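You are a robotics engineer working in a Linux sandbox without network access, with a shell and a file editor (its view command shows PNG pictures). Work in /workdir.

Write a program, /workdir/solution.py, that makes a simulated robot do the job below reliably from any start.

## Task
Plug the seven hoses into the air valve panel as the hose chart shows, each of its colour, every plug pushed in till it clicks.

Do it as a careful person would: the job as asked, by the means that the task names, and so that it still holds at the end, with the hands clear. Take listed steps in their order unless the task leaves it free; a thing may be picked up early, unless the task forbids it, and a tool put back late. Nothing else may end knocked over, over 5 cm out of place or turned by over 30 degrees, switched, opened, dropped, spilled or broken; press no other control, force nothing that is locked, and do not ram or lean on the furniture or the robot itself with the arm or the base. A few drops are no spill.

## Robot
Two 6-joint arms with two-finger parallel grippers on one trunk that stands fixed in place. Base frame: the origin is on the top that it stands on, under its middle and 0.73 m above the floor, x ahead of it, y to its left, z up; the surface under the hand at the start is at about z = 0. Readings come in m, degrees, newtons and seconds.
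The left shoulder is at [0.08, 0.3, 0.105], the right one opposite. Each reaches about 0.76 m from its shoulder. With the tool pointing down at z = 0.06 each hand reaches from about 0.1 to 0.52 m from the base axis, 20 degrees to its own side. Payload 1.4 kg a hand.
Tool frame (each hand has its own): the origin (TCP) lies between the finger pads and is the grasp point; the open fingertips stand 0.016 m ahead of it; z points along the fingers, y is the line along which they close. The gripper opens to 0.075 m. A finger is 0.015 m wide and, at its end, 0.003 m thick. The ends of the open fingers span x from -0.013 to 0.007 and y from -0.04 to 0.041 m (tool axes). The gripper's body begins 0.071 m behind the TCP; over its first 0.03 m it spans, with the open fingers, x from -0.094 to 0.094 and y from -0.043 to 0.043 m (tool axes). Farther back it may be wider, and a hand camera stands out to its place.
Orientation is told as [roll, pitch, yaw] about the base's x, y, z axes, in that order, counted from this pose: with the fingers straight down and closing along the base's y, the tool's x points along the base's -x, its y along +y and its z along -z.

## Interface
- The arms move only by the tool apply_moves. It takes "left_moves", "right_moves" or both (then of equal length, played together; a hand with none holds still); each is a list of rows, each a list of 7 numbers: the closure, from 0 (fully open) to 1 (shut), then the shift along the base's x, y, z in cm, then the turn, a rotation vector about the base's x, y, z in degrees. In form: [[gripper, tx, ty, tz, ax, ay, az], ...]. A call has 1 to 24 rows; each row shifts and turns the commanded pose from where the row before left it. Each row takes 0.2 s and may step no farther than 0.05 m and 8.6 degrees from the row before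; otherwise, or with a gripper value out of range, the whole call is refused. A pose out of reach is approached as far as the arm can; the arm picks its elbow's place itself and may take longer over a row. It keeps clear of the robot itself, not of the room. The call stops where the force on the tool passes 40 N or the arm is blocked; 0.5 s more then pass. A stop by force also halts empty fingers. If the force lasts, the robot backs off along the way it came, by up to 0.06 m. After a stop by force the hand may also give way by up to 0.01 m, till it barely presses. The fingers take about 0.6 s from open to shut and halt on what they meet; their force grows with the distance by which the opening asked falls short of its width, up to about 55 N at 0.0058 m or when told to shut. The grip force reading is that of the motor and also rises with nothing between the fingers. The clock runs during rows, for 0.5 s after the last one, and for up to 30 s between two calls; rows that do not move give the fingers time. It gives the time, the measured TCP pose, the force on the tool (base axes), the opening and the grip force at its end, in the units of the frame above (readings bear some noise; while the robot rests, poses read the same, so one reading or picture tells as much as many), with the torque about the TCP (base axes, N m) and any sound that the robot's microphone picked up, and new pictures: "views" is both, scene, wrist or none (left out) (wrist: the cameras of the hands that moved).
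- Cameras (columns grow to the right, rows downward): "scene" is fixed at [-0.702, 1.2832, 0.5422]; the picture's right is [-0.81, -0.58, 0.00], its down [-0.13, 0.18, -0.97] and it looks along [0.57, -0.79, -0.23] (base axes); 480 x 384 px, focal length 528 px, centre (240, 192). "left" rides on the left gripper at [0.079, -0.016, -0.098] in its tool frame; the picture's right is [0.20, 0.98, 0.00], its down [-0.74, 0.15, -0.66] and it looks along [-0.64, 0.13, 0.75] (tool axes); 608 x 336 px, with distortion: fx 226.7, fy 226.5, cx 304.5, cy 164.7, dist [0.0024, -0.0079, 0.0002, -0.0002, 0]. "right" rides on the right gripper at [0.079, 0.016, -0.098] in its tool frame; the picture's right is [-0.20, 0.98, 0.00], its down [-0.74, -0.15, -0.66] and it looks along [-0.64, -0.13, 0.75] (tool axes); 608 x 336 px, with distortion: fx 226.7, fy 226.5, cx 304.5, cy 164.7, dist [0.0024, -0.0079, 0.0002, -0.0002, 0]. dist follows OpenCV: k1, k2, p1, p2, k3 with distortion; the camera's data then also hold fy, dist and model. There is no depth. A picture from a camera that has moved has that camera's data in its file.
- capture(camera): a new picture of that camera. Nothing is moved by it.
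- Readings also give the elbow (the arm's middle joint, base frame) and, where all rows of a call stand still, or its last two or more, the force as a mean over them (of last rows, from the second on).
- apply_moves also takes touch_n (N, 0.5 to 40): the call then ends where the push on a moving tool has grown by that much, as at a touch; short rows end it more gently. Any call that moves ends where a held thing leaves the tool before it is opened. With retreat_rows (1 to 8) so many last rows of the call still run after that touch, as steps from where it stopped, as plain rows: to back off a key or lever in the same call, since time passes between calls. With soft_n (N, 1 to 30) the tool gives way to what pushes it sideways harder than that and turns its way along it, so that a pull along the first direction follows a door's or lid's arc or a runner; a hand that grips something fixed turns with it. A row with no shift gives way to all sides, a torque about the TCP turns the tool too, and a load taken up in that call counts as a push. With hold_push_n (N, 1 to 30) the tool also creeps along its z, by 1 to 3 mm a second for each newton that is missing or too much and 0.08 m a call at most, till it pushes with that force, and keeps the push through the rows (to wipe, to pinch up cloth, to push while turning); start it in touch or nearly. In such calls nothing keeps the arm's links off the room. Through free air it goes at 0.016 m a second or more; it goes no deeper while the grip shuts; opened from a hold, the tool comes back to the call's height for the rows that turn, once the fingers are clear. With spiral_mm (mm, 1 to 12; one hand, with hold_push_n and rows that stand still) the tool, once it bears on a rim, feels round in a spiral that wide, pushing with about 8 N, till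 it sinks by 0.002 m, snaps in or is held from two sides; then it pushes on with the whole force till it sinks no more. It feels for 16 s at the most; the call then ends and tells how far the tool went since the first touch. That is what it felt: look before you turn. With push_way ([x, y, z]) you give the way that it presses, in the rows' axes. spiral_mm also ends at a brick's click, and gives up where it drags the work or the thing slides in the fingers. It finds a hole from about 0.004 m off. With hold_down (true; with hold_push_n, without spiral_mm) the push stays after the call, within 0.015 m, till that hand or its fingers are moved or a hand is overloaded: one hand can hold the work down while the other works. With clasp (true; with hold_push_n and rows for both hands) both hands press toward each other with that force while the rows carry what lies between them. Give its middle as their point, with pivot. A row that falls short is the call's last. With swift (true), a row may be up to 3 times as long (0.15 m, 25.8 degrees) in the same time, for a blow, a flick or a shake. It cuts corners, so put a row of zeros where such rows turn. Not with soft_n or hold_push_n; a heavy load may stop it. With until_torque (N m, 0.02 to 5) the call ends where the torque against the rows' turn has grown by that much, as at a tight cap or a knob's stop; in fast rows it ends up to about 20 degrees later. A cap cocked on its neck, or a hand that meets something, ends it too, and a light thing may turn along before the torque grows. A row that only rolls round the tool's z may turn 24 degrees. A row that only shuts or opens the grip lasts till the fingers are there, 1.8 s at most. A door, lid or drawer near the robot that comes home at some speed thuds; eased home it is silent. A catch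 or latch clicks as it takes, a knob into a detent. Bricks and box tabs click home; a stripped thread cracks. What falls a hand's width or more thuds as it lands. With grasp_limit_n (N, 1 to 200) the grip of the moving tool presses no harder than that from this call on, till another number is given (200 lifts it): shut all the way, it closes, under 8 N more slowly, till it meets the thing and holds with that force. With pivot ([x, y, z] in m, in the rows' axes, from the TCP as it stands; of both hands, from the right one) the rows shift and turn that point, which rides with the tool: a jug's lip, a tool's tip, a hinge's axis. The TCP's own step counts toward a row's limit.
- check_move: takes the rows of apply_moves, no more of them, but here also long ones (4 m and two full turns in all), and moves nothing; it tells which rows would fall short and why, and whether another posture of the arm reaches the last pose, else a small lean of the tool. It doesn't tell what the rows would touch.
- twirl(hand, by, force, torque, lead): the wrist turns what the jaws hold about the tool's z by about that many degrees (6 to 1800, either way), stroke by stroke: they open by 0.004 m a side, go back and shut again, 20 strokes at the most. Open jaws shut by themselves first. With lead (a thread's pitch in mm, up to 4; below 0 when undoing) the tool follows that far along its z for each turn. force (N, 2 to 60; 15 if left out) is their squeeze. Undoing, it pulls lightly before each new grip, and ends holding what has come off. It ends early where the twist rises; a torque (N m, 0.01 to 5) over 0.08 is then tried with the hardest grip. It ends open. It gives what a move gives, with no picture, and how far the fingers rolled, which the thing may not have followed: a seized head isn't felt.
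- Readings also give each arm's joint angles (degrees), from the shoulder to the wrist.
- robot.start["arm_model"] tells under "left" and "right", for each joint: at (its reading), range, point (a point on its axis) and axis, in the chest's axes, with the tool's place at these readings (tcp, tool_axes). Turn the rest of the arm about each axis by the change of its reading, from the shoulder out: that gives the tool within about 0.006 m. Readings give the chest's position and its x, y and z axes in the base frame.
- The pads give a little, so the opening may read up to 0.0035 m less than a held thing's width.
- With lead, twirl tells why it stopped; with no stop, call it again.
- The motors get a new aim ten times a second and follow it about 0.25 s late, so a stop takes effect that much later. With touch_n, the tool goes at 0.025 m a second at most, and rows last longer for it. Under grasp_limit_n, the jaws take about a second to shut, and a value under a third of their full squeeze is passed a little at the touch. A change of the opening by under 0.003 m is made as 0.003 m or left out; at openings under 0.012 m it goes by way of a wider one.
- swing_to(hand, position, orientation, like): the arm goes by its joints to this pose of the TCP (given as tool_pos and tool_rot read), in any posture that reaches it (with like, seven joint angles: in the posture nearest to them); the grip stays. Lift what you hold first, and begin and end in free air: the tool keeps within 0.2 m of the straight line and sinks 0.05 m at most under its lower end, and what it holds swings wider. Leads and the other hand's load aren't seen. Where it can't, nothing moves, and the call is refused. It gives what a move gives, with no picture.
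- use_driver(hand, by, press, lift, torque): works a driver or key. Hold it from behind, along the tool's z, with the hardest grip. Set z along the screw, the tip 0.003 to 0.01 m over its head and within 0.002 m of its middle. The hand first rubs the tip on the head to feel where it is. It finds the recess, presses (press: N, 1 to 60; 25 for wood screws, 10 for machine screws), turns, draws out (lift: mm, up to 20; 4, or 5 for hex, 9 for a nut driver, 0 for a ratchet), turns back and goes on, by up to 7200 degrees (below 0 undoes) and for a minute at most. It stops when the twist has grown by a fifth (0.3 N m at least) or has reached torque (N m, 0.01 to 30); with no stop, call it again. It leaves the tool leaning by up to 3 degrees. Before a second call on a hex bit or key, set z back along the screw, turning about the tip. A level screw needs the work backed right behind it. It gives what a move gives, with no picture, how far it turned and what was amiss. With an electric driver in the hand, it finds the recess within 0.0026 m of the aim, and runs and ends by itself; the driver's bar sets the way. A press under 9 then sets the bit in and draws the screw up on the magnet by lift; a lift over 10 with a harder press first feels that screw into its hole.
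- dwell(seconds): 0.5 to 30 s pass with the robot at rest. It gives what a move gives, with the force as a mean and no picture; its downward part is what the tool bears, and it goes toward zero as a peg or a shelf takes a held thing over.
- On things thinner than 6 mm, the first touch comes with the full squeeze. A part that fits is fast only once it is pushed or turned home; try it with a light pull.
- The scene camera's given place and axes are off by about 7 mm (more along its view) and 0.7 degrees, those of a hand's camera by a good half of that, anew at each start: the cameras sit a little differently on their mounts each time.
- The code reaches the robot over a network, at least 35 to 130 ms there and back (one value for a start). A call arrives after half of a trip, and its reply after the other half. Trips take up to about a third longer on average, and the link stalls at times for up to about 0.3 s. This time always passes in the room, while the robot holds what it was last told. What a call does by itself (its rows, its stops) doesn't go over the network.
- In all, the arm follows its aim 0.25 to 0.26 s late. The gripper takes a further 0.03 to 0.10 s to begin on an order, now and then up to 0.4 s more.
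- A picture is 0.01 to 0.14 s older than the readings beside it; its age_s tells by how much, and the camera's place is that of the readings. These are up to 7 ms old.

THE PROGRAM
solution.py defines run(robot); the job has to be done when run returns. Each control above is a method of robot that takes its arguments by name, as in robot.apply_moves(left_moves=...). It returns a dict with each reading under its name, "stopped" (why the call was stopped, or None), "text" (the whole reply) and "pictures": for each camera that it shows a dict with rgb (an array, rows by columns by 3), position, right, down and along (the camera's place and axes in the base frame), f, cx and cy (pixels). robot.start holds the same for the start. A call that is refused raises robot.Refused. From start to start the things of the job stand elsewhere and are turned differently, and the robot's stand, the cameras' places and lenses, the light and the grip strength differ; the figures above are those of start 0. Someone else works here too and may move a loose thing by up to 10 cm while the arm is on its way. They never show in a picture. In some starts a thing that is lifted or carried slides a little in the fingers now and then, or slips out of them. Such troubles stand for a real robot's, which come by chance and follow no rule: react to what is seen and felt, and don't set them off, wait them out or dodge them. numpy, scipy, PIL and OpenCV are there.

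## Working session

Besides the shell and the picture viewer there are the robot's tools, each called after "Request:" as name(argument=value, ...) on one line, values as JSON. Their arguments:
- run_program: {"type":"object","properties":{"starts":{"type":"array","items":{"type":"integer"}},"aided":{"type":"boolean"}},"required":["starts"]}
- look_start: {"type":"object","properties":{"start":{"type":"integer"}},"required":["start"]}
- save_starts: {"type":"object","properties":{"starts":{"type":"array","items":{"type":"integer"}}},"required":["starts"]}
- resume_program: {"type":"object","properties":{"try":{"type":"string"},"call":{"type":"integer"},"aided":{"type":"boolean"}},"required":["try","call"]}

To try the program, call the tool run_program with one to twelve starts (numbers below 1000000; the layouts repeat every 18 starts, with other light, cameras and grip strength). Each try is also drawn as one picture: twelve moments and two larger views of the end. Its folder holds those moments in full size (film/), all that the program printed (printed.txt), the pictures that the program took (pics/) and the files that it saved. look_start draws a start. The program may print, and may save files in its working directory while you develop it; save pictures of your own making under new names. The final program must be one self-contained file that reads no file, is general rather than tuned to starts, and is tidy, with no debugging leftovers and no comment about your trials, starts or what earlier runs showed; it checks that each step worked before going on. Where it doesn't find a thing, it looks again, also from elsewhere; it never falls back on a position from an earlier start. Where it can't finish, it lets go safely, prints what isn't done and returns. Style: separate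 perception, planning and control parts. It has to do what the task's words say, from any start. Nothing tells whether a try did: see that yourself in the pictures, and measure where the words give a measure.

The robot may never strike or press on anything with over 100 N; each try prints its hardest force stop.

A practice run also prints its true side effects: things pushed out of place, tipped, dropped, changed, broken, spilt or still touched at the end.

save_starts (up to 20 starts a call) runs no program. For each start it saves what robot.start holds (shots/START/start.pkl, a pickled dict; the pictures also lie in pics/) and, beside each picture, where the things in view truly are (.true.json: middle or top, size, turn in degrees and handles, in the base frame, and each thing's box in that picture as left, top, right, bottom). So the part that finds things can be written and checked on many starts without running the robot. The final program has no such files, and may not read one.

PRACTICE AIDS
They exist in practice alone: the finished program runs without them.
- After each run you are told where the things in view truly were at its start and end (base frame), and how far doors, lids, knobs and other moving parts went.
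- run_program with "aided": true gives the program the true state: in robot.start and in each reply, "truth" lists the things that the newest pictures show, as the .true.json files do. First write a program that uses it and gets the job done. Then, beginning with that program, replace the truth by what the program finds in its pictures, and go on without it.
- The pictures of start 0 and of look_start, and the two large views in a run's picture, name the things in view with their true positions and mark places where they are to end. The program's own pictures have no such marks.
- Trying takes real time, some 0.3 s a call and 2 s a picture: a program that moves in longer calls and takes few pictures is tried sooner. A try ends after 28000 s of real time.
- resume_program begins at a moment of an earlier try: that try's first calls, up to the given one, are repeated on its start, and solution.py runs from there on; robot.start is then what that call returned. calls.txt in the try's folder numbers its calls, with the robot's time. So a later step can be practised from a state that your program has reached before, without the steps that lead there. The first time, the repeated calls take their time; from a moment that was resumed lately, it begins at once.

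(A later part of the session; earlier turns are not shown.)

```bash
cd /workdir && cat src/f_plan.py
```

```text
# ======================================================================================
# Planning: ways, viewpoints, grasps and insertions
# ======================================================================================

def joint_line(start, end, step=7.0):
    """Joint readings on the straight way to the end, without the start."""
    count = math.ceil(np.abs(end - start).max() / step)
    return [start + (end - start) * k / count for k in range(1, count + 1)]


def raised(kinematics, q, level, berth):
    """Joint readings with the tool at least this high and this far from the robot's posts, as nearly as the arm can."""
    tool = kinematics.forward(q)
    away = (tool.p - POSTS[:, :3]) * (1, 1, 0)
    shift = np.maximum(0.0, berth - np.linalg.norm(away, axis=1)) @ unit(away)
    if tool.p[2] > level - 0.01 and not shift.any():
        return q
    out = heading(-kinematics.sign * math.radians(q[0]))
    for lean, inward in sorted(grid(np.arange(0, 0.9, 0.15), np.arange(0, 0.2, 0.025)).tolist(),
                               key=lambda option: option[0] + 12 * option[1]):
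        lifted = kinematics.inverse(Pose(np.r_[tool.p[:2], max(level, tool.p[2])] + shift - inward * out,
                                         turn(np.cross(out, UP) * lean) @ tool.R))
        if lifted is not None and kinematics.margin(lifted) > 2.5:
            return lifted
    return q


def tautness(slack):
    """What it costs to leave a hose no more than this much slack."""
    return (max(0.0, 0.09 - slack) / 0.035) ** 2


def plan_route(world, soft, side, start, end, opening, held, leash, lift):
    """The joint path that lifts, crosses and lowers the hand with the least risk, or None.

    leash is the socket of the held plug's hose and the side on which it leaves the fingers; lift is
    the least level of the crossing.
    """
    calibration, options = world.calibration, {}
    kinematics = calibration.kinematics[side]
    allowed = min(0.0, *(world.clearance(side, calibration.tool(side, q), opening) for q in (start, end))) - 0.004
    for berth, level in itertools.product((0.0, 0.24), np.maximum((0.0, 0.075, 0.1, 0.13, 0.17, 0.21, 0.26), lift)):
        stops = [start, raised(kinematics, start, level, berth), raised(kinematics, end, level, berth), end]
        if np.array(stops).tobytes() in options:
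            continue
        path = [q for a, b in zip(stops, stops[1:]) for q in joint_line(a, b)] or [end]
        checked = [q for a, b in zip(stops, stops[1:]) for q in joint_line(a, b, 4.0)][:-1]
        cost, least = 0.03 * len(checked), 1.0
        for q in checked:
            tool = calibration.tool(side, q)
            gap = world.clearance(side, tool, opening)
            if held is not None:
                gap = min(gap, world.gaps((tool @ held).apply([UP * STEM_END]))[0] - 0.004)
            if leash is not None:
                cost += 0.2 * tautness(world.held_slack(leash[0], tool, held, leash[1]))
            cost += 3 * max(0.0, 1 - gap / 0.02) ** 2 + 0.3 * soft.cost(side, tool, opening, 0.02)
            least = min(least, gap)
        options[np.array(stops).tobytes()] = (cost if least > allowed else np.inf, path)
    cost, path = min(options.values(), key=lambda option: option[0])
    return path if cost < np.inf else None


class Viewpoints:
    """Poses of one hand from which to look, and the choice of the next one."""

    def __init__(self, world, side, lens):
        """lens is a view from this hand, with the open fingers cut out."""
        self.world, self.side = world, side
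        self.lens, self.tools, joints = lens.at(Pose(np.zeros(3), np.eye(3))), [], []
        kinematics = world.calibration.kinematics[side]
        for swing, reach, z, roll, lean in grid(kinematics.sign * np.radians(np.arange(-78, 91, 12)),
                                                np.arange(0.15, 0.5, 0.055), (0.11, 0.15, 0.21), np.radians((-90, -45, 0, 45, 90)), (0.0, 0.45)):
            R = leaning(swing, lean) @ turn(UP * roll)
            tool = Pose(np.r_[kinematics.base[:2], z] + reach * heading(swing), R)
            q = kinematics.inverse(tool)
            if q is not None and kinematics.margin(q) > 0 and kinematics.body_margin(tool) > 3:
                self.tools.append(tool)
                joints.append(q)
        cameras = [tool @ world.calibration.mount(side) for tool in self.tools]
        self.joints, self.eyes = np.array(joints), np.array([camera.p for camera in cameras])
        self.axes = np.array([camera.R for camera in cameras])

    def sight(self, points):
        """For each pose and point: whether it is in the picture, and the ray to it."""
        rays = points - self.eyes[:, None]
        return self.lens.shows(rays @ self.axes, border=20), rays

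    def best(self, gains, q, soft):
        """The best worth and pose among those that are free, given what each would show."""
        worth = gains / (1 + np.abs(self.joints - q)[:, :5].max(1) / 120 + np.abs(self.joints - q)[:, 5] / 300)
        best = (0.0, None)
        for k in np.argsort(-worth)[:400]:
            tool = self.tools[k]
            if worth[k] <= best[0]:
                break
            if (self.world.calibration.margin(self.side, tool) > 3
                    and self.world.clearance(self.side, tool, FULL_OPENING) > 0.02):
                value = worth[k] / (1 + 4 * soft.cost(self.side, tool, FULL_OPENING, 0.02))
                best = max(best, (value, tool), key=lambda option: option[0])
        return best

    def to_cover(self, points, weights, q, soft):
        """The pose that shows the most of these places on the table."""
        shown, rays = self.sight(points)
        steep = np.linalg.norm(rays, axis=2) < np.minimum(0.36, -2.0 * rays[..., 2])
        return self.best((shown & steep) @ weights, q, soft)

    def to_inspect(self, points, views, q, soft, near=0.2):
        """The pose that shows these points from near by and from a new side."""
        shown, rays = self.sight(points)
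        gains = shown * np.minimum(1, near / np.linalg.norm(rays, axis=2)) ** 2
        for view in views:
            parallax = np.linalg.norm(unit(rays) - unit(points - view.pose.p), axis=2)
            gains *= np.where(view.shows(points), np.minimum(1, parallax / 0.8), 1)
        panel, boxes = self.world.calibration.panel, panel_boxes(tuple(self.world.seated))
        boxes = boxes[box_distance(panel.local(points), boxes).min(0, initial=1.0) > 0]
        for k in np.nonzero(gains.any(1))[0]:
            gains[k] *= first_hit(boxes, panel.local(self.eyes[k]), rays[k] @ panel.R) > 0.98
        return self.best(gains.sum(1), q, soft)


# How a hose leaves a held plug: on which side of the tool's x, and, if known, by how many degrees
# about the plug's axis the way that it curls is turned from the fingers' closing line.
Trail = collections.namedtuple("Trail", "outlet curl")


@dataclass
class Grasp:
    """A way to take a plug: with which hand, along which line, from what opening, and how it then lies in the tool."""
    side: str
    plug: Plug
    closing: np.ndarray
    opening: float
    held: Pose
    trail: Trail

    @property
    def tool(self):
        return tool_for(self.plug.pose.p, self.plug.axis, self.closing, self.held)


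@dataclass
class Insertion:
    """How a plug goes into a socket.

    A hose's first plug is brought in low from the outset, so that the other one trails to the landing.
    curl is the heading in degrees towards which the hose will then bend.
    """
    socket: int
    closing: np.ndarray
    curl: int = None
    outset: Pose = None
    landing: np.ndarray = None

    def tool(self, world, held, height=BODY_HALF - STEM_END):
        """The tool's pose with the plug's tip this high over the socket's mouth."""
        return tool_for(world.mouth(self.socket) + UP * (height + STEM_END), -UP, self.closing, held)

    def lookout(self, world, held):
        """The pose from which the plug and the socket are looked at before the plug is set down."""
        return self.tool(world, held, 0.014).shifted(0.005 * self.closing)


class MouthSearch:
    """The odds of where a socket's mouth truly is, given where the plug's tip has missed it."""

    def __init__(self, seen):
        self.places = seen + grid(*[np.arange(-4, 4.1, 0.25) * MM] * 2, [0.0])
        self.odds = self.bell(seen, 0.0008) + 0.08 * self.bell(seen, 0.002)

    def bell(self, middle, width):
        return np.exp(-0.5 * (np.linalg.norm((self.places - middle)[:, :2], axis=1) / width) ** 2)

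    def missed(self, place):
        self.odds *= 1 - 0.93 * np.minimum(1, 1.3 * self.bell(place, 0.0008))

    def best(self):
        size = math.isqrt(len(self.odds))
        return self.places[cv2.GaussianBlur(self.odds.reshape(size, size), (0, 0), 2.5).argmax()]


# A place on a wall for a plug's tip and the level direction in which the stem points there, in the panel's frame.
Spot = collections.namedtuple("Spot", "place inward inner")


def spots_along(walls, height, inner):
    return [Spot(np.r_[place, height], heading(math.radians(wall[4])), inner) for wall in walls
            for place in np.linspace(wall[:2], wall[2:4], 1 + math.ceil(np.linalg.norm(wall[2:4] - wall[:2]) / 0.025))]


@dataclass
class Swivel:
    """A turn of the plug between the pads until it points down, while a wall holds its tip back."""
    spot: Spot
    sense: int
    slope: float
    angle: float

    def inward(self, world):
        return world.calibration.panel.R @ self.spot.inward

    def pose(self, world, held, share, gap=0.0):
        """The tool's pose, the plug in the tool and its tip when this share of the turn is done."""
        inward, slope = self.inward(world), self.slope + share * (math.pi / 2 - self.slope)
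        sin, cos = math.sin(slope), math.cos(slope)
        off = max(STEM_RADIUS * sin, 0.0068 * sin - (STEM_END - BODY_HALF) * cos) + gap
        tip = world.calibration.panel.apply(self.spot.place) - inward * off + UP * STEM_RADIUS * cos
        held, axis = swivelled(held, (1 - share) * hold_angle(held) + share * self.angle), inward * cos - UP * sin
        return tool_for(tip - STEM_END * axis, axis, self.sense * skew(UP) @ inward, held), held, tip


class Planner:
    """Chooses how to bring the next plug of a hose into a socket.

    A hose is begun at an outer socket, so that its other plug comes to lie on free table; where its own
    sockets do not serve, the first plug waits in another one and is moved last. Each choice comes with a
    cost; failures add chance to the costs, so that a new try differs from one that failed.
    """

    NO_LANDING, WAITING, FETCHING, WINDING, END_ON = 15.0, 3.0, 30.0, 8.0, 6.0
    # The slopes in degrees at which a plug's swivel can begin, with their costs.
    SLOPES = {14: 3.0, 25: 1.0, 40: 1.0, 55: 1.0, 70: 1.0}
    SPOTS = spots_along(OUTER_WALLS, 0.012, False) + spots_along(INNER_WALLS, 0.015, True)

    def __init__(self, world, hose, failures, layouts=()):
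        """layouts are the sockets and landings with which the hose has been begun in vain."""
        self.world, self.hose, self.length, self.layouts = world, hose, HOSE_LENGTHS[hose.colour], layouts
        self.random, self.failures = np.random.default_rng(failures), failures
        self.soft, self.anchor = SoftThings(world.soft_things()), next(iter(world.ends(hose)), None)
        self.sockets = [n for n in hose.sockets if n not in world.seated]
        if self.anchor is None:
            outer = [n for n in OUTER_SOCKETS if n not in world.seated
                     and min(np.linalg.norm(SOCKETS[n] - SOCKETS[m]) for m in hose.sockets) < self.length - 0.11]
            own = [n for n in outer if n in hose.sockets]
            serve = min(map(self.socket_cost, own), default=np.inf) <= 2 * self.WAITING + 2
            self.sockets = own if serve else outer or self.sockets

    def pose_cost(self, side, tool, opening, soft, squeeze=0.0):
        """What speaks against a pose; it may lie by the squeeze too low."""
        margin = min(self.world.calibration.margin(side, tool), self.world.calibration.kinematics[side].body_margin(tool))
        if margin < 3:
            return np.inf
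        clearance = self.world.clearance(side, tool.shifted(1.5 * squeeze * UP), opening) - 0.5 * squeeze
        if clearance < 0:
            return np.inf
        return (max(0.0, 1 - margin / 12) + max(0.0, 1 - clearance / 0.005) + soft.cost(side, tool, opening)
                + 0.3 * min(self.failures, 4) * self.random.random())

    def leash_cost(self, tool, held, outlet):
        slack = 1.0 if self.anchor is None else self.world.held_slack(self.anchor, tool, held, outlet)
        return tautness(slack) if slack > 0.035 else np.inf

    def winding_cost(self, side, start, end, outlet):
        """What it costs if a move between these joint readings winds the hose round the fingers."""
        if self.anchor is None:
            return 0.0
        tools = map(self.world.calibration.kinematics[side].forward, [start] + joint_line(start, end, 12.0))
        angles = [np.angle(complex(*(self.world.mouth(self.anchor) - tool.p)[:2]) / complex(*outlet * tool.R[:2, 0]))
                  for tool in tools]
        return self.WINDING * (abs(np.unwrap(angles)[-1]) > math.pi)

    def crowding(self, place, radius):
        return np.clip(1 - np.linalg.norm(self.soft.points - place, axis=1) / radius, 0, 1) @ self.soft.weights

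    def landing_cost(self, place, way):
        """How hard it would be to take the hose's free plug and insert it, if it came to rest here from this way."""
        edge = box_distance(self.world.calibration.panel.local([place]), np.r_[PLATE, -1, 1][None])[0, 0]
        if edge < 0 or self.world.chart_gap(place[None])[0] < 0.06:
            return np.inf
        if self.length < SHORT_HOSE:
            axis, angles, play, room = -UP, (40,), 0.015, 0.025
        else:
            axis, angles, play, room = unit(way - 0.2 * UP), (170, 150, 10), 0.03, 0.05
        cost = 3 * max(0.0, 1 - edge / room) + self.crowding(place, 0.06) / 4
        for aside in (-play, play):
            centre = place * (1, 1, 0) + aside * np.cross(UP, way) + UP * max(0.01, -STEM_END * axis[2])
            options = [self.NO_LANDING]
            for side, sign, degrees in itertools.product(SIDES, (1, -1), angles):
                tool = tool_for(centre, axis, sign * np.cross(UP, way), holding(math.radians(degrees), END_HOLD))
                taking = self.pose_cost(side, tool, PICK_OPENING, self.soft, 0.005) if tool.R[2, 2] < 0 else np.inf
                if taking < min(options):
                    options.append(taking + self.ending_cost(side, degrees, Trail(1 if degrees > 90 else -1, None)))
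            cost += min(options) / 2
        return cost

    def free_landings(self):
        """Where the hose's free plug may come to rest: costs and places.

        A long hose is best laid straight out to the side, where its plug stays off the panel if it springs back.
< truncated lines 293-296 >
...(n) * (1, 1, 0) - mouth
                             for n in self.world.seated if n != self.anchor], (-1, 3))
        spans = [HANGING_SPAN] if self.length < SHORT_HOSE else np.arange(self.length - TRAIL_SLACK, 0.12, -0.045)
        for angle, span in grid(np.radians(np.arange(0, 360, 15)), spans):
            way = heading(angle)
            across = np.linalg.norm(seated - np.outer(np.clip(seated @ way, 0, span), way), axis=1)
            place = mouth + span * way + UP * 0.01
            options.append((self.landing_cost(place, way) + 30 * (spans[0] - span)
                            + np.clip(1.5 - across / 0.03, 0, 1).sum()
                            + 3 * (1 - way @ outward) * (self.length > SHORT_HOSE), place))
        return [option for option in options if option[0] < np.inf]

    @functools.cache
    def landings(self, curl):
        """The same, best first, for a hose that curls towards this heading."""
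        def way(place):
            return unit((place - self.world.mouth(self.anchor)) * (1, 1, 0))

        def extra(place):
            strain = 0.0 if curl is None else math.acos(np.clip(way(place) @ heading(math.radians(curl)), -1, 1))
            return (strain / CURL_PLAY[self.hose.colour]) ** 2 + sum(
                1 + 2 * math.exp(4 * (way(place) @ way(old) - 1)) for n, old in self.layouts if n == self.anchor)

        return sorted(((cost + extra(place), place) for cost, place in self.free_landings), key=lambda pair: pair[0])

    def best_landing(self, curl):
        return min([self.NO_LANDING] + [cost for cost, _ in self.landings(curl)])

    @functools.cache
    def sequel(self, socket):
        """The planner for the hose's other plug once this one is in the socket."""
        world = copy.copy(self.world)
        world.seated = {**world.seated, socket: self.hose}
        return Planner(world, self.hose, self.failures, self.layouts)

    def laid_out(self, side, held, insertion, tool):
        """The insertion with the best outset and landing for a hand now at this pose, with their cost."""
        mouth, base = self.world.mouth(insertion.socket), self.world.calibration.kinematics[side].base
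        best = (np.inf, insertion)
        for cost, place in self.sequel(insertion.socket).landings(insertion.curl):
            out = (place - mouth) * (1, 1, 0)
            cost += 2 * np.linalg.norm(place - tool.p)
            for beyond in (0.07, 0.04, 0.015, -0.01) if cost < best[0] else ():
                centre = place + (beyond + max(0.0, 0.125 - np.linalg.norm(out))) * unit(out) + UP * 0.075
                swing = np.angle(complex(*(centre - base)[:2]) / complex(*(mouth - base)[:2]))
                for lean in (0.0, 0.3, -0.3):
                    axis = turn(lean * unit(np.cross(centre - base, UP))) @ -UP
                    outset = tool_for(centre, axis, turn(UP * swing) @ insertion.closing, held)
                    total = cost + 15 * (0.07 - beyond) + abs(lean) + self.pose_cost(side, outset, 0.013, self.soft)
                    if total < best[0]:
                        best = (total, replace(insertion, outset=outset, landing=place))
        return best

    @functools.cache
    def socket_cost(self, socket, curl=None):
        """What the rest of the hose will cost once this plug is in the socket and curls towards this heading."""
        if self.anchor is None:
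            return self.sequel(socket).best_landing(curl) + self.WAITING * (socket not in self.hose.sockets)
        return sum(min(self.reach_cost(side, self.anchor) + self.reach_cost(side, last) for side in SIDES)
                   for last in self.sockets if last != socket)

    def reach_cost(self, side, socket):
        margin = max(self.world.calibration.margin(side, Insertion(socket, heading(angle)).tool(
            self.world, holding(1.2, END_HOLD), 0.02)) for angle in np.arange(12) * math.pi / 6)
        return min(self.NO_LANDING, max(0.0, 15 - margin) ** 2 / 50)

    def lay_down(self, side, held, outlet, tool):
        """The pose over free table at which a hand that is now at this pose had best let go of a plug, or None."""
        planner = self.sequel(min(self.sockets, key=self.socket_cost)) if self.anchor is None else self
        landings = planner.landings(self.world.curls.get(self.anchor))
        best = (np.inf, None)
        for (cost, place), angle in itertools.product(landings[:8], np.radians(np.arange(0, 360, 30))):
            pose = Pose(place + 0.06 * UP, leaning(angle, 0.0))
            cost += (self.pose_cost(side, pose, PICK_OPENING, self.soft) + self.leash_cost(pose, held, outlet)
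                     + 2 * np.linalg.norm(place - tool.p) + 0.2 * np.linalg.norm(turn_between(tool.R, pose.R)))
            best = min(best, (cost, pose), key=lambda option: option[0])
        return best[1]

    def distance_cost(self, place):
        """What it costs to bring a plug from this place to the best of the sockets."""
        costs = np.array([self.socket_cost(socket) for socket in self.sockets])
        return (5 * np.linalg.norm([self.world.mouth(socket) - place for socket in self.sockets], axis=1)
                + costs - costs.min()).min()

    @functools.cache
    def seatings(self, side, degrees, outlet):
        """The same as seatings_of for a plug that is held by its end at this angle."""
        return self.seatings_of(side, holding(math.radians(degrees), END_HOLD), outlet)

    def seatings_of(self, side, held, outlet):
        """The cost, the socket and the closing line's heading of each pose that pushes this held plug home."""
        options, kinematics = [], self.world.calibration.kinematics[side]
        slant = 6 * max(0.0, abs(hold_angle(held) - math.radians(80)) - math.radians(10))
        for socket, degrees in itertools.product(self.sockets, range(0, 360, 15)):
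            tool = Insertion(socket, heading(math.radians(degrees))).tool(self.world, held)
            if self.world.calibration.margin(side, tool.shifted(0.03 * UP)) < 2:
                continue
            cost = self.pose_cost(side, tool, 0.025, self.soft) + self.leash_cost(tool, held, outlet)
            if cost < np.inf:
                _, at, axes = kinematics.chain(kinematics.inverse(tool))
                levers = np.cross(axes[3:], self.world.mouth(socket) - at[3:])[:, 2]
                options.append((cost + slant + (np.linalg.norm(levers) / 0.07) ** 2, socket, degrees))
        return options

    def insertions(self, seatings, curl):
        """The insertions for these seatings, with costs that include the rest of the hose."""
        for cost, socket, degrees in seatings:
            insertion = Insertion(socket, heading(math.radians(degrees)), None if curl is None else (degrees - curl) % 360)
            yield cost + self.socket_cost(socket, insertion.curl), insertion

    @functools.cache
    def insertion_cost(self, side, degrees, trail):
        if not UPRIGHT[0] < math.radians(degrees) < UPRIGHT[1]:
            return np.inf
        return min((cost for cost, _ in self.insertions(self.seatings(side, degrees, trail.outlet), trail.curl)),
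                   default=np.inf)

    def insertion(self, side, held, trail, q):
        """The best insertion from these joint readings, with its cost."""
        kinematics, best, options = self.world.calibration.kinematics[side], (np.inf, np.inf, None), []
        if not is_upright(held, 0.12):
            return best[1:]
        for cost, insertion in self.insertions(self.seatings_of(side, held, trail.outlet), trail.curl):
            goal = kinematics.inverse(insertion.tool(self.world, held))
            options.append((cost + ((goal[5] - q[5]) / 150) ** 2 + self.winding_cost(side, q, goal, trail.outlet),
                            cost, insertion))
        options.sort(key=lambda option: option[0])
        for socket in self.sockets:
            for total, cost, insertion in [option for option in options if option[2].socket == socket][:3]:
                if self.anchor is None:
                    extra, insertion = self.laid_out(side, held, insertion, kinematics.forward(q))
                    total += min(extra, self.NO_LANDING) - self.sequel(socket).best_landing(insertion.curl)
                best = min(best, (total, cost, insertion), key=lambda option: option[0])
        return best[1:]

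    @functools.cache
    def stance_cost(self, side, spot, sense, slope, degrees, outlet):
        """The cost of standing before a spot with the plug at this slope and at this angle in the tool."""
        swivel = Swivel(self.SPOTS[spot], sense, math.radians(slope), 0.0)
        tool, held, _ = swivel.pose(self.world, holding(math.radians(degrees), END_HOLD), 0.0, 0.007 * (slope < 90))
        if tool.R[2, 2] > -0.5 or self.world.calibration.margin(side, tool.shifted(0.03 * UP)) < 2:
            return np.inf
        if self.world.gaps((tool @ held).apply(np.outer((-0.02, -0.01, 0.0, 0.01), UP))).min() < BODY_FLAT:
            return np.inf
        return (self.pose_cost(side, tool, 0.013, self.soft) + 0.5 * max(0.0, 0.9 + tool.R[2, 2]) / 0.1
                + 0.5 * self.leash_cost(tool, held, outlet))

    def swivels(self, side, degrees, trail):
        """All ways to stand a plug upright that lies at this angle in the tool; costs include the insertion."""
        options = []
        for end, (index, spot) in itertools.product((60, 70, 80, 90), enumerate(self.SPOTS)):
            sense, swing = int(np.sign(degrees - end)), abs(degrees - end)
            for slope, cost in self.SLOPES.items():
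                cost += self.insertion_cost(side, end, trail)
                if swing >= 15 and cost < np.inf and not (slope >= 70 and swing >= 45):
                    cost += self.stance_cost(side, index, sense, slope, degrees, trail.outlet)
                    if cost < np.inf:
                        cost += (self.stance_cost(side, index, sense, 90, end, trail.outlet) + self.spot_cost(index)
                                 + 0.02 * max(0, swing + slope - 115))
                        options.append((cost, Swivel(spot, sense, math.radians(slope), math.radians(end))))
        return [option for option in options if option[0] < np.inf]

    @functools.cache
    def spot_cost(self, spot):
        """What the way from a spot costs; at an inner one, a hose's first plug would drag the other onto the panel."""
        place, _, inner = self.SPOTS[spot]
        return 0.6 * self.distance_cost(self.world.calibration.panel.apply(place)) + 3 * (inner and self.anchor is None)

    def swivel(self, side, held, trail, q):
        """The best swivel from these joint readings, with its cost."""
        calibration, best = self.world.calibration, (np.inf, np.inf, None)
        degrees = 5 * round(math.degrees(hold_angle(held)) / 5)
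        for cost, swivel in sorted(self.swivels(side, degrees, trail), key=lambda option: option[0]):
            start = calibration.kinematics[side].inverse(swivel.pose(self.world, held, 0.0)[0])
            if start is None or cost > best[0]:
                continue
            total = cost + (np.abs(start - q).max() / 150) ** 2 + self.winding_cost(side, q, start, trail.outlet)
            tools = (swivel.pose(self.world, held, share)[0] for share in np.linspace(0, 1, 6))
            if total < best[0] and all(calibration.margin(side, tool) > 1
                                       and self.world.clearance(side, tool, 0.013) > -0.001 for tool in tools):
                best = (total, cost, swivel)
        return best[1:]

    @functools.cache
    def ending_cost(self, side, degrees, trail):
        direct = self.insertion_cost(side, degrees, trail)
        return min([direct] + [cost for cost, _ in self.swivels(side, degrees, trail)])

    def grasps(self, plug, squeeze, opening):
        """All ways to take the plug, with their costs."""
        hose = [] if self.anchor is None else self.world.hanging_hose(self.anchor, plug)
        soft, curl, options = SoftThings(self.world.soft_things(plug) + hose), self.world.curl(plug), []
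        back = -plug.axis if self.anchor is None else 0.5 * unit(self.world.outlet(self.anchor) - plug.rear) - plug.axis
        for degrees, spin in itertools.product(range(-30, 211, 10), np.radians(np.arange(0, 360, 10))):
            closing = plug.pose.R @ heading(spin)
            held = holding(math.radians(degrees), STEEP_HOLD if plug.is_steep else END_HOLD)
            tool = tool_for(plug.pose.p, plug.axis, closing, held)
            if tool.R[2, 2] > -0.5:
                continue
            turned = None if curl is None else 15 * round(
                math.degrees(math.atan2(curl @ np.cross(plug.axis, closing), curl @ closing)) / 15)
            grasp = functools.partial(Grasp, plug=plug, closing=closing, opening=opening, held=held,
                                      trail=Trail(1 if back @ tool.R[:, 0] > 0 else -1, turned))
            lean = (1 + tool.R[2, 2]) * (3 if self.anchor is None or plug.is_steep else 7) + 0.5 * abs(closing[2])
            end_on = self.END_ON * math.exp(-((degrees - 126) / 30) ** 2) * (not plug.lies_flat)
            for side in SIDES:
                cost = self.pose_cost(side, tool, opening, soft, squeeze)
                for height in (0.02, 0.045) if cost < np.inf else ():
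                    cost += 0.3 * self.pose_cost(side, tool.shifted(height * approach_way(plug, tool)), opening, soft)
                if cost < np.inf:
                    options.append((cost + lean + end_on - 0.7 * (opening == WIDE_OPENING), degrees, grasp(side)))
        return options

    def grasp(self, plugs, active):
        """The best grasp on any of the plugs, with its cost; the active side is preferred.

        At worst it only serves to fetch the plug and to lay it down where it is easier to take.
        """
        best = (np.inf, None)
        usual = (WIDE_OPENING, PICK_OPENING) if self.anchor is not None and plugs[0].is_steep else (PICK_OPENING,)
        least = 0.0055 * (min(plug.pose.p[2] for plug in plugs) < 0.016)
        for squeeze, openings in ((least, usual), (0.009, (PICK_OPENING,)), (0.009, (NARROW_OPENING,))):
            options = [(cost + distance + 0.4 * (grasp.side != active), degrees, grasp)
                       for plug in plugs for distance in [self.distance_cost(plug.pose.p)] for opening in openings
                       for cost, degrees, grasp in self.grasps(plug, squeeze, opening)]
            for cost, degrees, grasp in sorted(options, key=lambda option: option[0]):
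                if cost < best[0]:
                    rest = min(self.ending_cost(grasp.side, degrees, grasp.trail), self.FETCHING)
                    best = min(best, (cost + rest, grasp), key=lambda option: option[0])
            if best[0] < self.FETCHING:
                break
        return best


def approach_way(plug, tool):
    """The direction from which the open fingers come to a plug."""
    return unit(UP - 2 * tool.R[:, 2]) if plug.is_steep else UP
```

```bash
cd /workdir && cat src/a_model.py src/i_job.py
```

```text
"""Plugs the seven air hoses into the valve panel as the hose chart shows.

Parts: the known shapes, geometry, perception, planning, control and the job.
Lengths are in metres, joint angles in degrees, other angles in radians.
"""
import collections
import contextlib
import copy
import functools
import itertools
import math
from dataclasses import dataclass, replace

import cv2
import numpy as np
from scipy.ndimage import map_coordinates
from scipy.spatial import cKDTree
from scipy.spatial.transform import Rotation

# ======================================================================================
# Known shapes
# ======================================================================================

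MM = 0.001
UP = np.array([0.0, 0.0, 1.0])
SIDES = ("left", "right")

COLOURS = ("red", "yellow", "blue")
HOSE_LENGTHS = {"red": 0.27, "yellow": 0.33, "blue": 0.23}
# A hose curls to a U. With one plug seated, a long one lets the other lie where it is dragged, up to about
# these angles from the way that it curls; a short one stands up and sets it on end at this distance.
CURL_PLAY, SHORT_HOSE, HANGING_SPAN = {"red": 1.1, "yellow": 1.5, "blue": 0.4}, 0.25, 0.06
Hose = collections.namedtuple("Hose", "colour sockets")
# The hose chart, from the back of the panel to its front, so that finished hoses are least in the way.
CHART = (Hose("red", (12, 14)), Hose("red", (11, 13)), Hose("yellow", (5, 10)), Hose("yellow", (7, 8)),
         Hose("blue", (2, 9)), Hose("blue", (1, 4)), Hose("blue", (3, 6)))
PLUG_SPACING = 0.045
# How much less than its length a hose spans when its free plug trails over the table, the hand's
# height at which that plug hangs under it, and the height at which the hand is over a seated hose.
TRAIL_SLACK, HANGING_HEIGHT, LOOP_HEIGHT = 0.105, 0.21, 0.19

# The panel in its own frame: x towards the chart, y to the left, z up from the table.
PLATE_TOP, BLOCK_TOP, COLLAR_MID, COLLAR_TOP = 0.0074, 0.0338, 0.0385, 0.0397
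COLLAR_RING, COLLAR_ROUND = 0.00662, 0.00107
SOCKETS = {n: np.array(xy) * MM for n, xy in {
    1: (-82, 42), 2: (-82, 0), 3: (-82, -42), 4: (-35, 135), 5: (10, 135), 6: (-35, -135),
    7: (10, -135), 8: (-2, 66), 9: (-20, 0), 10: (-2, -66), 11: (24, 22), 12: (24, -22),
    13: (95, 125), 14: (95, -5)}.items()}
# The sockets from which a hose reaches well out over the table.
OUTER_SOCKETS = (1, 2, 3, 4, 5, 6, 7, 13)
BUTTONS = np.array([(-79, 132), (-79, -132)]) * MM
PLATE = np.array([-118.0, 131.6, -174.8, 174.8]) * MM
BLOCKS = np.array([(-104.9, 27.8, 100.2, 162.2), (-104.9, 27.8, -162.2, -100.2),
                   (-42.9, 45.8, -89.6, 89.6), (-104.9, -52.3, -67.6, 67.6),
                   (71.7, 117.4, 95.3, 144.5), (71.7, 117.4, -24.5, 24.5)]) * MM
# Cylinder, piston rod and brass valve as boxes (x0, x1, y0, y1, z0, z1).
FITTINGS = np.array([(81, 108, 24, 96, 0, 33), (91, 98, -78, -24, 0, 24),
                     (80, 109, -130, -72, 0, 36), (44, 140, -130, -105, 0, 34)]) * MM
# Walls of the blocks that can stand a plug upright: two ends, and the inward direction in degrees.
OUTER_WALLS = np.array([(-104.9, -57, -104.9, 57, 0), (-104.9, 110, -104.9, 152, 0), (-104.9, -152, -104.9, -110, 0),
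                        (-95, 162.2, 18, 162.2, -90), (-95, -162.2, 18, -162.2, 90),
                        (82, 144.5, 107, 144.5, -90)]) * [MM, MM, MM, MM, 1]
INNER_WALLS = np.array([(-94, 100.2, -61, 100.2, 90), (-94, -100.2, -61, -100.2, -90), (-94, 67.6, -63, 67.6, -90),
                        (-94, -67.6, -63, -67.6, 90), (-42.9, 79, -42.9, 79, 0), (-42.9, -79, -42.9, -79, 0),
                        (45.8, -79, 45.8, 79, 180), (27.8, 110, 27.8, 152, 180), (27.8, -152, 27.8, -144, 180),
                        (71.7, 106, 71.7, 134, 0), (71.7, -14, 71.7, 14, 0)]) * [MM, MM, MM, MM, 1]

# The chart's stand, measured from the green dot on it: the dot's height, the foot's distance
# in front of it, the left and right ends, the top, and how far the face leans back.
DOT_HEIGHT, CHART_FOOT, CHART_LEFT, CHART_RIGHT, CHART_TOP, CHART_LEAN = 0.054, 0.032, 0.05, 0.372, 0.27, 0.52

# The plug along its axis, from the middle of the eight-sided body towards the stem.
BODY_HALF, BODY_FLAT, STEM_END, STEM_RADIUS = 0.012, 0.0065, 0.026, 0.003
BODY_RINGS = ((0.006, BODY_HALF), (BODY_FLAT, 0.0115), (BODY_FLAT, -0.0115), (0.006, -BODY_HALF))
CONE_END, CONE_RADII, HOSE_RADIUS, RIM_RADIUS, STEM_BEVEL = -0.020, (0.005, 0.0033), 0.002, 0.0054, 0.0015
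CONE_RINGS = ((CONE_RADII[0], -BODY_HALF), (CONE_RADII[1], CONE_END))
STEM_RINGS = ((STEM_RADIUS, BODY_HALF), (STEM_RADIUS, STEM_END))
OCTAGON = np.array([(math.cos(a), math.sin(a), 0.0) for a in np.radians(np.arange(22.5, 360, 45))]) / 0.9239

# Outline of the two fingers as the left camera sees them (tool frame, fingers shut).
# The right gripper is the mirror image.
FINGER_OUTLINES = (
    np.array([(-46.9, -1.2, -42.3), (-11.2, -0.1, 13.7), (6.8, 0.3, 16.2), (7.0, -2.6, 14.2),
              (7.2, -7.2, -12.1), (9.1, -23.7, -55.3), (9.2, -23.7, -63.0),
              (-10.4, -23.3, -63.4)]) * MM,
    np.array([(-44.6, 0.6, -37.3), (-5.5, 0.3, 14.7), (7.2, 0.3, 14.8), (7.2, 3.0, 14.5),
              (7.2, 7.8, -11.9), (7.9, 22.7, -49.5), (8.2, 22.5, -71.7)]) * MM)
FULL_OPENING, WIDE_OPENING, PICK_OPENING, NARROW_OPENING, SNUG_OPENING = 0.075, 0.044, 0.03, 0.021, 0.017
# The fingers' ends and where the pads hold a plug (tool frame).
FINGERTIP, PAD = 0.0155, np.array([0.0005, 0.0, 0.0105])
# The places on its axis at which a flat and a steep plug are held, and the last one at which it can be.
END_HOLD, STEEP_HOLD, LAST_HOLD = -0.011, -0.0075, -0.0135
# The angles in the tool at which a plug can be pushed into a socket.
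UPRIGHT = np.radians((50, 102))
# A finger in steps from its tip (x0, thickness, z0, z1), and the rest of the left hand as boxes.
FINGER_STEPS = np.array([(-8, 4, 9, 15.5), (-16, 6, -1, 9), (-25, 8, -13, -1), (-35, 14, -27, -13),
                         (-47, 20, -42, -27), (-60, 24, -66, -42)]) * MM
HAND_BOXES = np.array([(-94, 10, -45, 45, -170, -66), (62, 95, -34, 2, -118, -84),
                       (10, 62, -22, -2, -130, -105)]) * MM
# The robot's own posts on the table: x, y, radius and height.
POSTS = np.array([(0.0, 0.0, 0.055, 0.6), (0.06, 0.3, 0.05, 0.4), (0.06, -0.3, 0.05, 0.4)])


# ======================================================================================
# The job
# ======================================================================================

class Job:
    # How often a hose may fail in one round, and the seconds after which no more is tried.
    TRIES, ROUNDS, PATIENCE = 12, 3, 3600

    def __init__(self, robot):
        start = robot.start
        kinematics = {side: Kinematics(side, start["arm_model"][side], start["chest position"]) for side in SIDES}
        mounts = {side: read_pose(start, side).inverse() @ View(start["pictures"][side]).pose for side in SIDES}
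        self.robot, self.calibration = robot, Calibration(kinematics, mounts)
        self.world = World(self.calibration)
        self.hands = {side: Hand(Arm(robot, side, self.calibration), self.world) for side in SIDES}
        self.active, self.lost_at, self.layouts = None, None, []

    # ---------------------------------------------------------------- moving about

    def rest_pose(self, side):
        """A pose for this hand that leaves the panel to the other one and keeps off the hoses."""
        kinematics, soft = self.calibration.kinematics[side], SoftThings(self.world.soft_things())
        poses = [Pose(np.r_[kinematics.base[:2], 0.19] + 0.22 * heading(swing), leaning(swing, 0.4))
                 for swing in kinematics.sign * np.array([0.8, 1.1, 1.4])]
        return min(poses, key=lambda pose: soft.cost(side, pose, FULL_OPENING, 0.06))

    def use(self, side, things):
        """The hand of that side, after the other one has made room."""
        if self.active not in (None, side):
            self.hands[self.active].travel(self.rest_pose(self.active), things)
        self.active = side
        return self.hands[side]

    def look_from_best(self, choose, things, least):
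        """The view from the pose that choose(viewpoints, joints, soft things) likes best, or None."""
        soft, options = SoftThings(things), []
        for side, hand in self.hands.items():
            worth, tool = choose(hand.viewpoints, hand.arm.q, soft)
            options.append((worth * (1.0 if side == self.active else 0.6), side, tool))
        worth, side, tool = max(options, key=lambda option: option[0])
        if worth <= least:
            return None
        hand = self.use(side, things)
        hand.travel(tool, things, FULL_OPENING)
        return hand.look()

    # ---------------------------------------------------------------- finding things

    def take_in(self, view):
        """Notes the chart in a view and drops the plugs that have gone; returns it without the panel."""
        world = self.world
        view = view.behind(self.calibration.panel, panel_boxes(tuple(world.seated)))
        for dot in find_chart_dots(view, self.calibration.panel):
            world.dot = dot if world.dot is None else (world.dot + dot) / 2
        for plug in list(world.plugs):
            around = plug.pose.p + grid((-0.01, 0, 0.01), (-0.01, 0, 0.01), [0.0])
            if (shows_well(view.of(plug.colour), around).all()
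                    and fullness(view, plug.colour, around, 0.004).max() < 0.3):
                world.forget(plug)
        return view

    def on_table(self, points):
        """Which points lie where a plug can lie on the table and be reached."""
        reach = np.linalg.norm(points[:, None, :2] - POSTS[1:, :2], axis=2).min(1)
        return (points[:, 0] > 0.0) & (reach < 0.68) & (self.world.gaps(points) > 0.003)

    def note_lying(self, view):
        for colour in COLOURS:
            for plug in find_lying_plugs(view, colour, self.on_table):
                if plug.score > 0.85:
                    self.world.note(plug)

    def find_panel(self):
        """Looks over the table with both hands until the panel's edges are matched; returns the views."""
        shots = []
        for swings in ((-0.6,), (-1.1, 0.0), (0.5,)):
            for side, hand in self.hands.items():
                arm = hand.arm
                for swing in np.multiply(swings, arm.kinematics.sign):
                    tool = Pose(np.r_[arm.kinematics.base[:2], 0.14] + 0.3 * heading(swing), leaning(swing, 0.0))
                    hand.run(joint_line(arm.q, arm.kinematics.inverse(tool)))
                    view = arm.picture()
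                    shots.append((*search_panel(view.at(self.calibration.camera(side, arm.q))), side, arm.q, view))
                hand.run(joint_line(arm.q, arm.kinematics.inverse(self.rest_pose(side))))
            shots.sort(key=lambda shot: -shot[0])
            self.calibration.place_panel(shots[0][1])
            views, matched = [], 0
            for _, _, side, q, view in shots:
                self.calibration.arm_moved(side, q)
                matched = max(matched, self.calibration.see_panel(side, q, view, ()))
                views.append(view.at(self.calibration.camera(side, q)))
            if shots[0][0] > 150 and matched > 130:
                return views
        raise Trouble("the valve panel was not found")

    def survey(self, enough, views=(), middle=None):
        """Looks over the table round the panel, or round a point, until enough() or all is seen."""
        places = grid(np.arange(0.06, 0.7, 0.03), np.arange(-0.81, 0.82, 0.03), [BODY_FLAT])
        if middle is None:
            distance = box_distance(self.calibration.panel.local(places), np.r_[PLATE, -1, 1][None])[:, 0]
            weights = np.exp(-(distance / 0.16) ** 2)
        else:
            weights = np.exp(-(np.linalg.norm(places - middle, axis=1) / 0.13) ** 2)
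        keep = self.on_table(places) & (weights > 0.02)
        places, weights, views = places[keep], weights[keep], list(views)
        for _ in range(16):
            for view in views:
                self.note_lying(view)
                weights[np.all([shows_well(view, places + shift) for shift in 0.015 * np.r_[np.eye(3), -np.eye(3)]],
                               axis=0)] *= 0.1
            if enough():
                return
            view = self.look_from_best(lambda poses, q, soft: poses.to_cover(places, weights, q, soft),
                                       self.world.soft_things(), 0.2)
            if view is None:
                return
            views = [self.take_in(view)]

    def find_chart(self):
        """Looks behind the panel for the chart's dot, which tells how much room the hands have there."""
        places, views = self.calibration.panel.apply(grid([0.22], np.arange(0.04, 0.3, 0.04), [DOT_HEIGHT])), []
        while self.world.dot is None and len(views) < 3:
            view = self.look_from_best(lambda poses, q, soft: poses.to_inspect(places, views, q, soft, 0.3),
                                       self.world.soft_things(), 0.0)
            if view is None:
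                return
            views.append(view)
            self.note_lying(self.take_in(view))

    def scan(self, search, most):
        """Gives the search up to so many views, until it is sure of its plug."""
        world = self.world
        things = world.soft_things() + ([] if search.anchor is None else world.hanging_hose(search.anchor))
        while not search.sure and len(search.views) < most:
            places = search.places[world.gaps(search.places) > 0.002]
            view = self.look_from_best(lambda poses, q, soft: poses.to_inspect(places, search.views, q, soft), things, 0.0)
            if view is None:
                break
            search.add(self.take_in(view))
        return search

    def free_plug(self, colour, anchor):
        """The other plug of the hose that sits in this socket."""
        world = self.world
        reach = HOSE_LENGTHS[colour] - 0.06
        plug = self.scan(PlugSearch(world, colour, world.mouth(anchor), reach, self.lost_at, anchor), 9).plug
        if plug is None:
            raise Stuck(f"the other plug of the hose in socket {anchor} was not found")
        if world.curls.get(anchor) is None:
            world.curls[anchor] = round(np.angle(complex(*(plug.pose.p - world.mouth(anchor))[:2]), deg=True))
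        return plug

    def loose_plugs(self, colour):
        """The plugs to begin a hose with: those of one that has been lost or put down, or else all of the colour."""
        world, place, known = self.world, self.lost_at, self.world.loose(colour)
        self.lost_at = None
        if place is not None and len(known) < 2 * world.unbegun(colour):
            search = self.scan(PlugSearch(world, colour, place, 0.18, place, None), 5)
            for view in search.views:
                self.note_lying(view)
            if search.plug is not None:
                world.note(search.plug)
                return [plug for plug in (search.plug, world.partner(search.plug)) if plug is not None]
            self.survey(lambda: len(world.loose(colour)) > len(known), middle=place)
        if not world.loose(colour):
            self.survey(lambda: world.loose(colour))
        if not world.loose(colour):
            self.lost_at = self.calibration.panel.p
            raise Trouble(f"no loose {colour} plug was found")
        return world.loose(colour)

    def inspect(self):
        """Looks at all seated plugs; those that are missing count as unplugged again."""
        world, unseen, views = self.world, list(self.world.seated), []
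        while unseen and len(views) < 8:
            places = np.array([world.seat(socket).p for socket in unseen]) + BODY_HALF * UP
            view = self.look_from_best(lambda poses, q, soft: poses.to_inspect(places, views, q, soft, 0.3),
                                       world.soft_things(), 0.0)
            if view is None:
                break
            views.append(view)
            for socket in list(unseen):
                shares = [plug_share(view, world.seated[socket].colour, world.seat(socket)) for view in views]
                votes = sum((share > 0.7) - (share < 0.35) for share in shares if share is not None)
                if votes < -1:
                    print(f"The plug in socket {socket} has come out.")
                    del world.seated[socket]
                if votes < -1 or votes > 0:
                    unseen.remove(socket)

    # ---------------------------------------------------------------- plugging

    def planner(self, hose, failures):
        return Planner(self.world, hose, failures, () if self.world.ends(hose) else self.layouts)

    def pick(self, hose, source, failures):
        """Takes a plug of the hose, the one in the source socket or else a free one; returns the hand."""
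        world = self.world
        anchor = next((n for n in world.ends(hose) if n != source), None)
        if source is not None:
            curl = world.curls.get(source)
            plugs = [Plug(hose.colour, world.seat(source), curl=None if curl is None else heading(math.radians(curl)))]
        else:
            plugs = self.loose_plugs(hose.colour) if anchor is None else [self.free_plug(hose.colour, anchor)]
        world.seated.pop(source, None)
        try:
            _, grasp = self.planner(hose, failures).grasp(plugs, self.active)
            self.lost_at = (plugs[0] if grasp is None else grasp.plug).pose.p
            if grasp is None:
                raise Stuck(f"no {hose.colour} plug can be reached")
            things = world.soft_things() + ([] if anchor is None else world.hanging_hose(anchor, grasp.plug))
            hand, partner = self.use(grasp.side, things), world.partner(grasp.plug)
            try:
                hand.take(grasp, things) if source is None else hand.unplug(grasp, source, things)
            finally:
                world.forget(grasp.plug, partner)
        except Trouble:
            if source is not None:
                world.seated[source] = hose
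            raise
        hand.leash = None if anchor is None else (anchor, grasp.trail.outlet)
        return hand

    def plug_in(self, hose, source, failures):
        """Brings one plug of the hose into a socket; if that fails, it is put down."""
        world, hand = self.world, self.pick(hose, source, failures)
        planner = self.planner(hose, failures)
        try:
            insertion = self.bring_home(hand, planner)
        except Trouble as trouble:
            hand.put_down(None if isinstance(trouble, HeldUp) else
                          planner.lay_down(hand.side, hand.held, hand.grasp.trail.outlet, hand.arm.tool),
                          world.soft_things())
            self.lost_at = hand.arm.tool.p
            raise
        world.seated[insertion.socket], world.curls[insertion.socket], self.lost_at = hose, insertion.curl, None
        if insertion.landing is not None:
            self.lost_at = 0.75 * insertion.landing + 0.25 * world.mouth(insertion.socket)
            self.layouts.append((insertion.socket, insertion.landing))

    def bring_home(self, hand, planner):
        """Stands the held plug upright, if need be, and inserts it; returns the insertion."""
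        things, swivels = self.world.soft_things(), 0
        for _ in range(6):
            cost, insertion = planner.insertion(hand.side, hand.held, hand.grasp.trail, hand.arm.q)
            swivel_cost, swivel = planner.swivel(hand.side, hand.held, hand.grasp.trail, hand.arm.q)
            if swivel_cost < cost and swivels < 3:
                swivels += 1
                hand.stand_up(swivel, things)
            elif insertion is None:
                break
            elif hand.insert(insertion, things):
                return insertion
        raise Trouble("the plug could not be brought upright")

    def is_done(self, hose):
        return sorted(self.world.ends(hose)) == sorted(hose.sockets)

    def connect(self, hose):
        """Plugs one hose in at both ends, trying anew after any trouble."""
        world, failures, setbacks, self.layouts = self.world, 0, 0, []
        if any(world.seated.get(socket, hose) != hose for socket in hose.sockets):
            return
        while failures < self.TRIES and not self.is_done(hose):
            if max(hand.arm.time for hand in self.hands.values()) > self.PATIENCE:
                raise Trouble("the work has taken too long")
            ends = world.ends(hose)
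            source = next((n for n in ends if (n not in hose.sockets if len(ends) == 2 else setbacks > 2)), None)
            if ends and self.lost_at is None:
                self.lost_at = world.mouth(ends[0])
            try:
                if any(hand.arm.pops for hand in self.hands.values()):
                    for hand in self.hands.values():
                        hand.arm.pops = 0
                    self.inspect()
                else:
                    self.plug_in(hose, source, failures)
                    setbacks = 0
            except Trouble as trouble:
                failures += 1
                setbacks = (setbacks + (3 if isinstance(trouble, Stuck) else 1)) * bool(world.ends(hose))
                print(f"Hose {hose.sockets[0]}-{hose.sockets[1]}: {trouble}; trying again.")
                self.let_go()
        self.lost_at = None

    def let_go(self):
        """Opens and lifts a hand that has been left down among the things."""
        if self.active is not None and self.hands[self.active].arm.tool.p[2] < 0.1:
            with contextlib.suppress(Trouble):
                self.hands[self.active].release()

    def prepare(self):
        for side, hand in self.hands.items():
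            self.calibration.see_fingers(side, View(self.robot.start["pictures"][side]), hand.arm.width)
        views = [self.take_in(view) for view in self.find_panel()]
        for side, hand in self.hands.items():
            lens = View(self.robot.start["pictures"][side]).at(self.calibration.mount(side))
            hand.viewpoints = Viewpoints(self.world, side, lens.cut_off(gripper_horizon(lens, side, FULL_OPENING)))
        self.survey(lambda: all(len(self.world.loose(colour)) >= 2 * [hose.colour for hose in CHART].count(colour)
                                for colour in COLOURS), views)
        self.find_chart()

    def run(self):
        self.prepare()
        for _ in range(self.ROUNDS):
            given_up = []
            while left := [hose for hose in CHART if not self.is_done(hose) and hose not in given_up]:
                self.connect(left[0])
                if not self.is_done(left[0]):
                    given_up.append(left[0])
            with contextlib.suppress(Trouble):
                self.inspect()
            if all(map(self.is_done, CHART)):
                return

    def finish(self):
        """Takes the hands away and tells what is not done."""
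        self.let_go()
        for side, hand in self.hands.items():
            for _ in range(2):
                with contextlib.suppress(Trouble):
                    hand.travel(self.rest_pose(side), self.world.soft_things())
                    break
        for hose in CHART:
            if not self.is_done(hose):
                print(f"Not done: the {hose.colour} hose from socket {hose.sockets[0]} to {hose.sockets[1]}.")
        if all(map(self.is_done, CHART)):
            print("All seven hoses are plugged in.")


def run(robot):
    job = Job(robot)
    try:
        job.run()
    except Trouble as trouble:
        print(f"Stopped: {trouble}.")
    job.finish()
```

```bash
cd /workdir && cat src/g_arm.py; sed -n 290,298p src/f_plan.py
```

```text
# ======================================================================================
# Control
# ======================================================================================

class Trouble(Exception):
    """A step has not worked out."""


class Stuck(Trouble):
    """Another try at the same step would fare no better."""


class HeldUp(Trouble):
    """A move did not get through, as when a hose has caught on the hand."""


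class NoWay(Trouble):
    """A move was not begun, as it is out of reach or not free."""


def read_pose(reply, side):
    R = Rotation.from_euler("xyz", reply[side + "_tool_rot"], degrees=True).as_matrix()
    return Pose(np.array(reply[side + "_tool_pos"]), R @ np.diag([-1.0, 1.0, -1.0]))


def line(start, end, step=0.03, angle=0.11):
    """Poses on the straight way to the end, without the start."""
    twist = start.twist_to(end)
    count = max(1, math.ceil(np.linalg.norm(twist[:3]) / step), math.ceil(np.linalg.norm(twist[3:]) / angle))
    return [start.moved(twist * k / count) for k in range(1, count + 1)]


class Arm:
    """Moves one tool to true poses; each joint is led by as much as its friction holds it back."""

    FRICTION = np.array([0.39, 0.88, 0.92, 0.72, 0.53, 0.54])
    STIFFNESS = np.radians([80.0, 80.0, 80.0, 10.0, 10.0, 10.0])
    SHOULDER = np.eye(6)[1]

    def __init__(self, robot, side, calibration):
        self.robot, self.side, self.calibration = robot, side, calibration
        self.kinematics = calibration.kinematics[side]
        self.lead, self.load, self.closure = np.zeros(6), np.zeros(6), 0.0
        self.clicks = self.pops = 0
        self._read(robot.start)
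        self.goal = self.q

    def _read(self, reply):
        self.reply, self.time = reply, reply["time_s"]
        self.q = self.kinematics.inverse(read_pose(reply, self.side))
        self.width = reply[self.side + "_grip_width"]
        self.force = np.array(reply[self.side + "_contact_force"])
        self.clicks += "snap" in reply["text"] or "click" in reply["text"]
        self.pops += "pop" in reply["text"]
        self.calibration.arm_moved(self.side, self.q)

    @property
    def tool(self):
        return self.calibration.tool(self.side, self.q)

    def _rows(self, path, loads, eagerness):
        """Rows that lead the joints along a path, with the aim and the lead that they end on."""
        rows, lead, last = [], self.lead, self.goal
        aim = self.kinematics.forward(last + lead + self.load)
        for q, load in zip(path, loads):
            lead = np.clip(lead + eagerness * (q - last), -self.FRICTION, self.FRICTION)
            last = q
            for pose in line(aim, self.kinematics.forward(q + lead + load), 0.048, 0.145):
                twist = aim.twist_to(pose)
                rows.append([self.closure, *(twist[:3] * 100), *np.degrees(twist[3:])])
                aim = pose
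        return rows, lead

    def load_for(self, q, point, force):
        """How far the joints' aims must lie ahead for the tool to press with a force at a point."""
        _, at, axes = self.kinematics.chain(q)
        return np.cross(axes, point - at) @ force / self.STIFFNESS

    def send(self, rows, **options):
        moves = {self.side + "_moves": [[float(v) for v in row] for row in rows]}
        try:
            self._read(self.robot.apply_moves(**moves, **options))
        except self.robot.Refused as refusal:
            raise Trouble(f"a move was refused: {refusal}") from refusal
        return self.reply

    def still(self, count=1):
        return [[self.closure, 0, 0, 0, 0, 0, 0]] * count

    def follow(self, path, loads=None, rest=2, touching=False, eagerness=8, **options):
        """Runs through joint readings; returns why it was stopped, or None.

        In free air it starts from where the arm is; in touch, from where it was last aimed.
        """
        if not touching:
            self.goal = self.q
        loads = [np.zeros(6)] * len(path) if loads is None else loads
        rows, self.lead = self._rows(path, loads, eagerness)
        rows += self.still(rest)
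        self.goal, self.load = path[-1], loads[-1]
        for first in range(0, len(rows), 24):
            stopped = self.send(rows[first:first + 24], **options)["stopped"]
            if stopped:
                self.goal, self.load = self.q, np.zeros(6)
                if "now the measured one" in stopped:
                    self.lead = np.zeros(6)
                return stopped
        return None

    def arrives(self):
        """Whether the tool is near where it was last sent, if need be after a short wait."""
        for wait in (3, 0):
            twist = self.kinematics.forward(self.q).twist_to(self.kinematics.forward(self.goal))
            if np.linalg.norm(twist[:3]) < 0.025 and np.linalg.norm(twist[3:]) < 0.14:
                return True
            if wait:
                self.send(self.still(wait))
        return False

    def dip_way(self, point):
        """How a point of the tool moves for each degree that the shoulder alone lowers it."""
        _, at, axes = self.kinematics.chain(self.q)
        return np.cross(axes[1], point - at[1]) * math.pi / 180

    def dip(self, point, depth, force, touching=False):
        """Lowers a point by the shoulder alone, with the other joints at ease, so that it keeps its way."""
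        start = self.goal if touching else self.q
        step = self.SHOULDER * (depth / -self.dip_way(point)[2] + self.load_for(self.q, point, -force * UP))
        self.follow([start + step * share for share in (0.2, 0.5, 1)], [(self.SHOULDER - 1) * self.lead] * 3,
                    rest=1, touching=touching, eagerness=1e4)

    def rise(self, point, height):
        """Ends a dip and lifts the point by this much."""
        shoulder = self.q + height / self.dip_way(point)[2]
        self.follow([np.where(self.SHOULDER, shoulder, self.goal)], [self.load], rest=1, touching=True, eagerness=1e4)

    def nudge(self, point, twist):
        """Shifts and turns a point a little before a dip, with as few joints reversing as can be."""
        _, at, axes = self.kinematics.chain(self.q)
        weights, way = np.diag([1, 1, 0.35, 0.02, 0.02, 0.005]), self.dip_way(point)
        weights[:2, 2] = -way[:2] / way[2]
        effect = math.pi / 180 * weights @ np.vstack([np.cross(axes, point - at).T, axes.T])
        doubt, options = (effect ** 2).sum(0), []
        for used in grid(*[(0, 1)] * 6):
            step = np.linalg.solve((effect * used).T @ (effect * used) + np.diag(0.06 * doubt),
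                                   (effect * used).T @ weights @ twist)
            turning = np.abs(np.sign(step) - self.lead / self.FRICTION) * used
            options.append((((effect @ step - weights @ twist) ** 2).sum()
                            + doubt @ (0.06 * step ** 2 + 0.01 * turning ** 2 + 0.015 * used), step * used))
        step = min(options, key=lambda option: option[0])[1]
        self.follow([self.q + step], [-self.lead * (step == 0)], rest=1, eagerness=1e4)

    def grip(self, opening, force=200):
        self.closure = 1 - opening / FULL_OPENING
        self.send(self.still(), grasp_limit_n=force)

    def picture(self):
        """What the hand's camera shows past the gripper, posed in the tool frame."""
        view = View(self.robot.capture(camera=self.side)["pictures"][self.side]).at(self.calibration.mount(self.side))
        return view.cut_off(gripper_horizon(view, self.side, self.width))
        """Where the hose's free plug may come to rest: costs and places.

        A long hose is best laid straight out to the side, where its plug stays off the panel if it springs back.
        """
        mouth, options = self.world.mouth(self.anchor) * (1, 1, 0), []
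        outward = self.world.calibration.panel.R[:, 1] * np.sign(SOCKETS[self.anchor][1])
        seated = np.reshape([self.world.mouth(n) * (1, 1, 0) - mouth
                             for n in self.world.seated if n != self.anchor], (-1, 3))
        spans = [HANGING_SPAN] if self.length < SHORT_HOSE else np.arange(self.length - TRAIL_SLACK, 0.12, -0.045)
```

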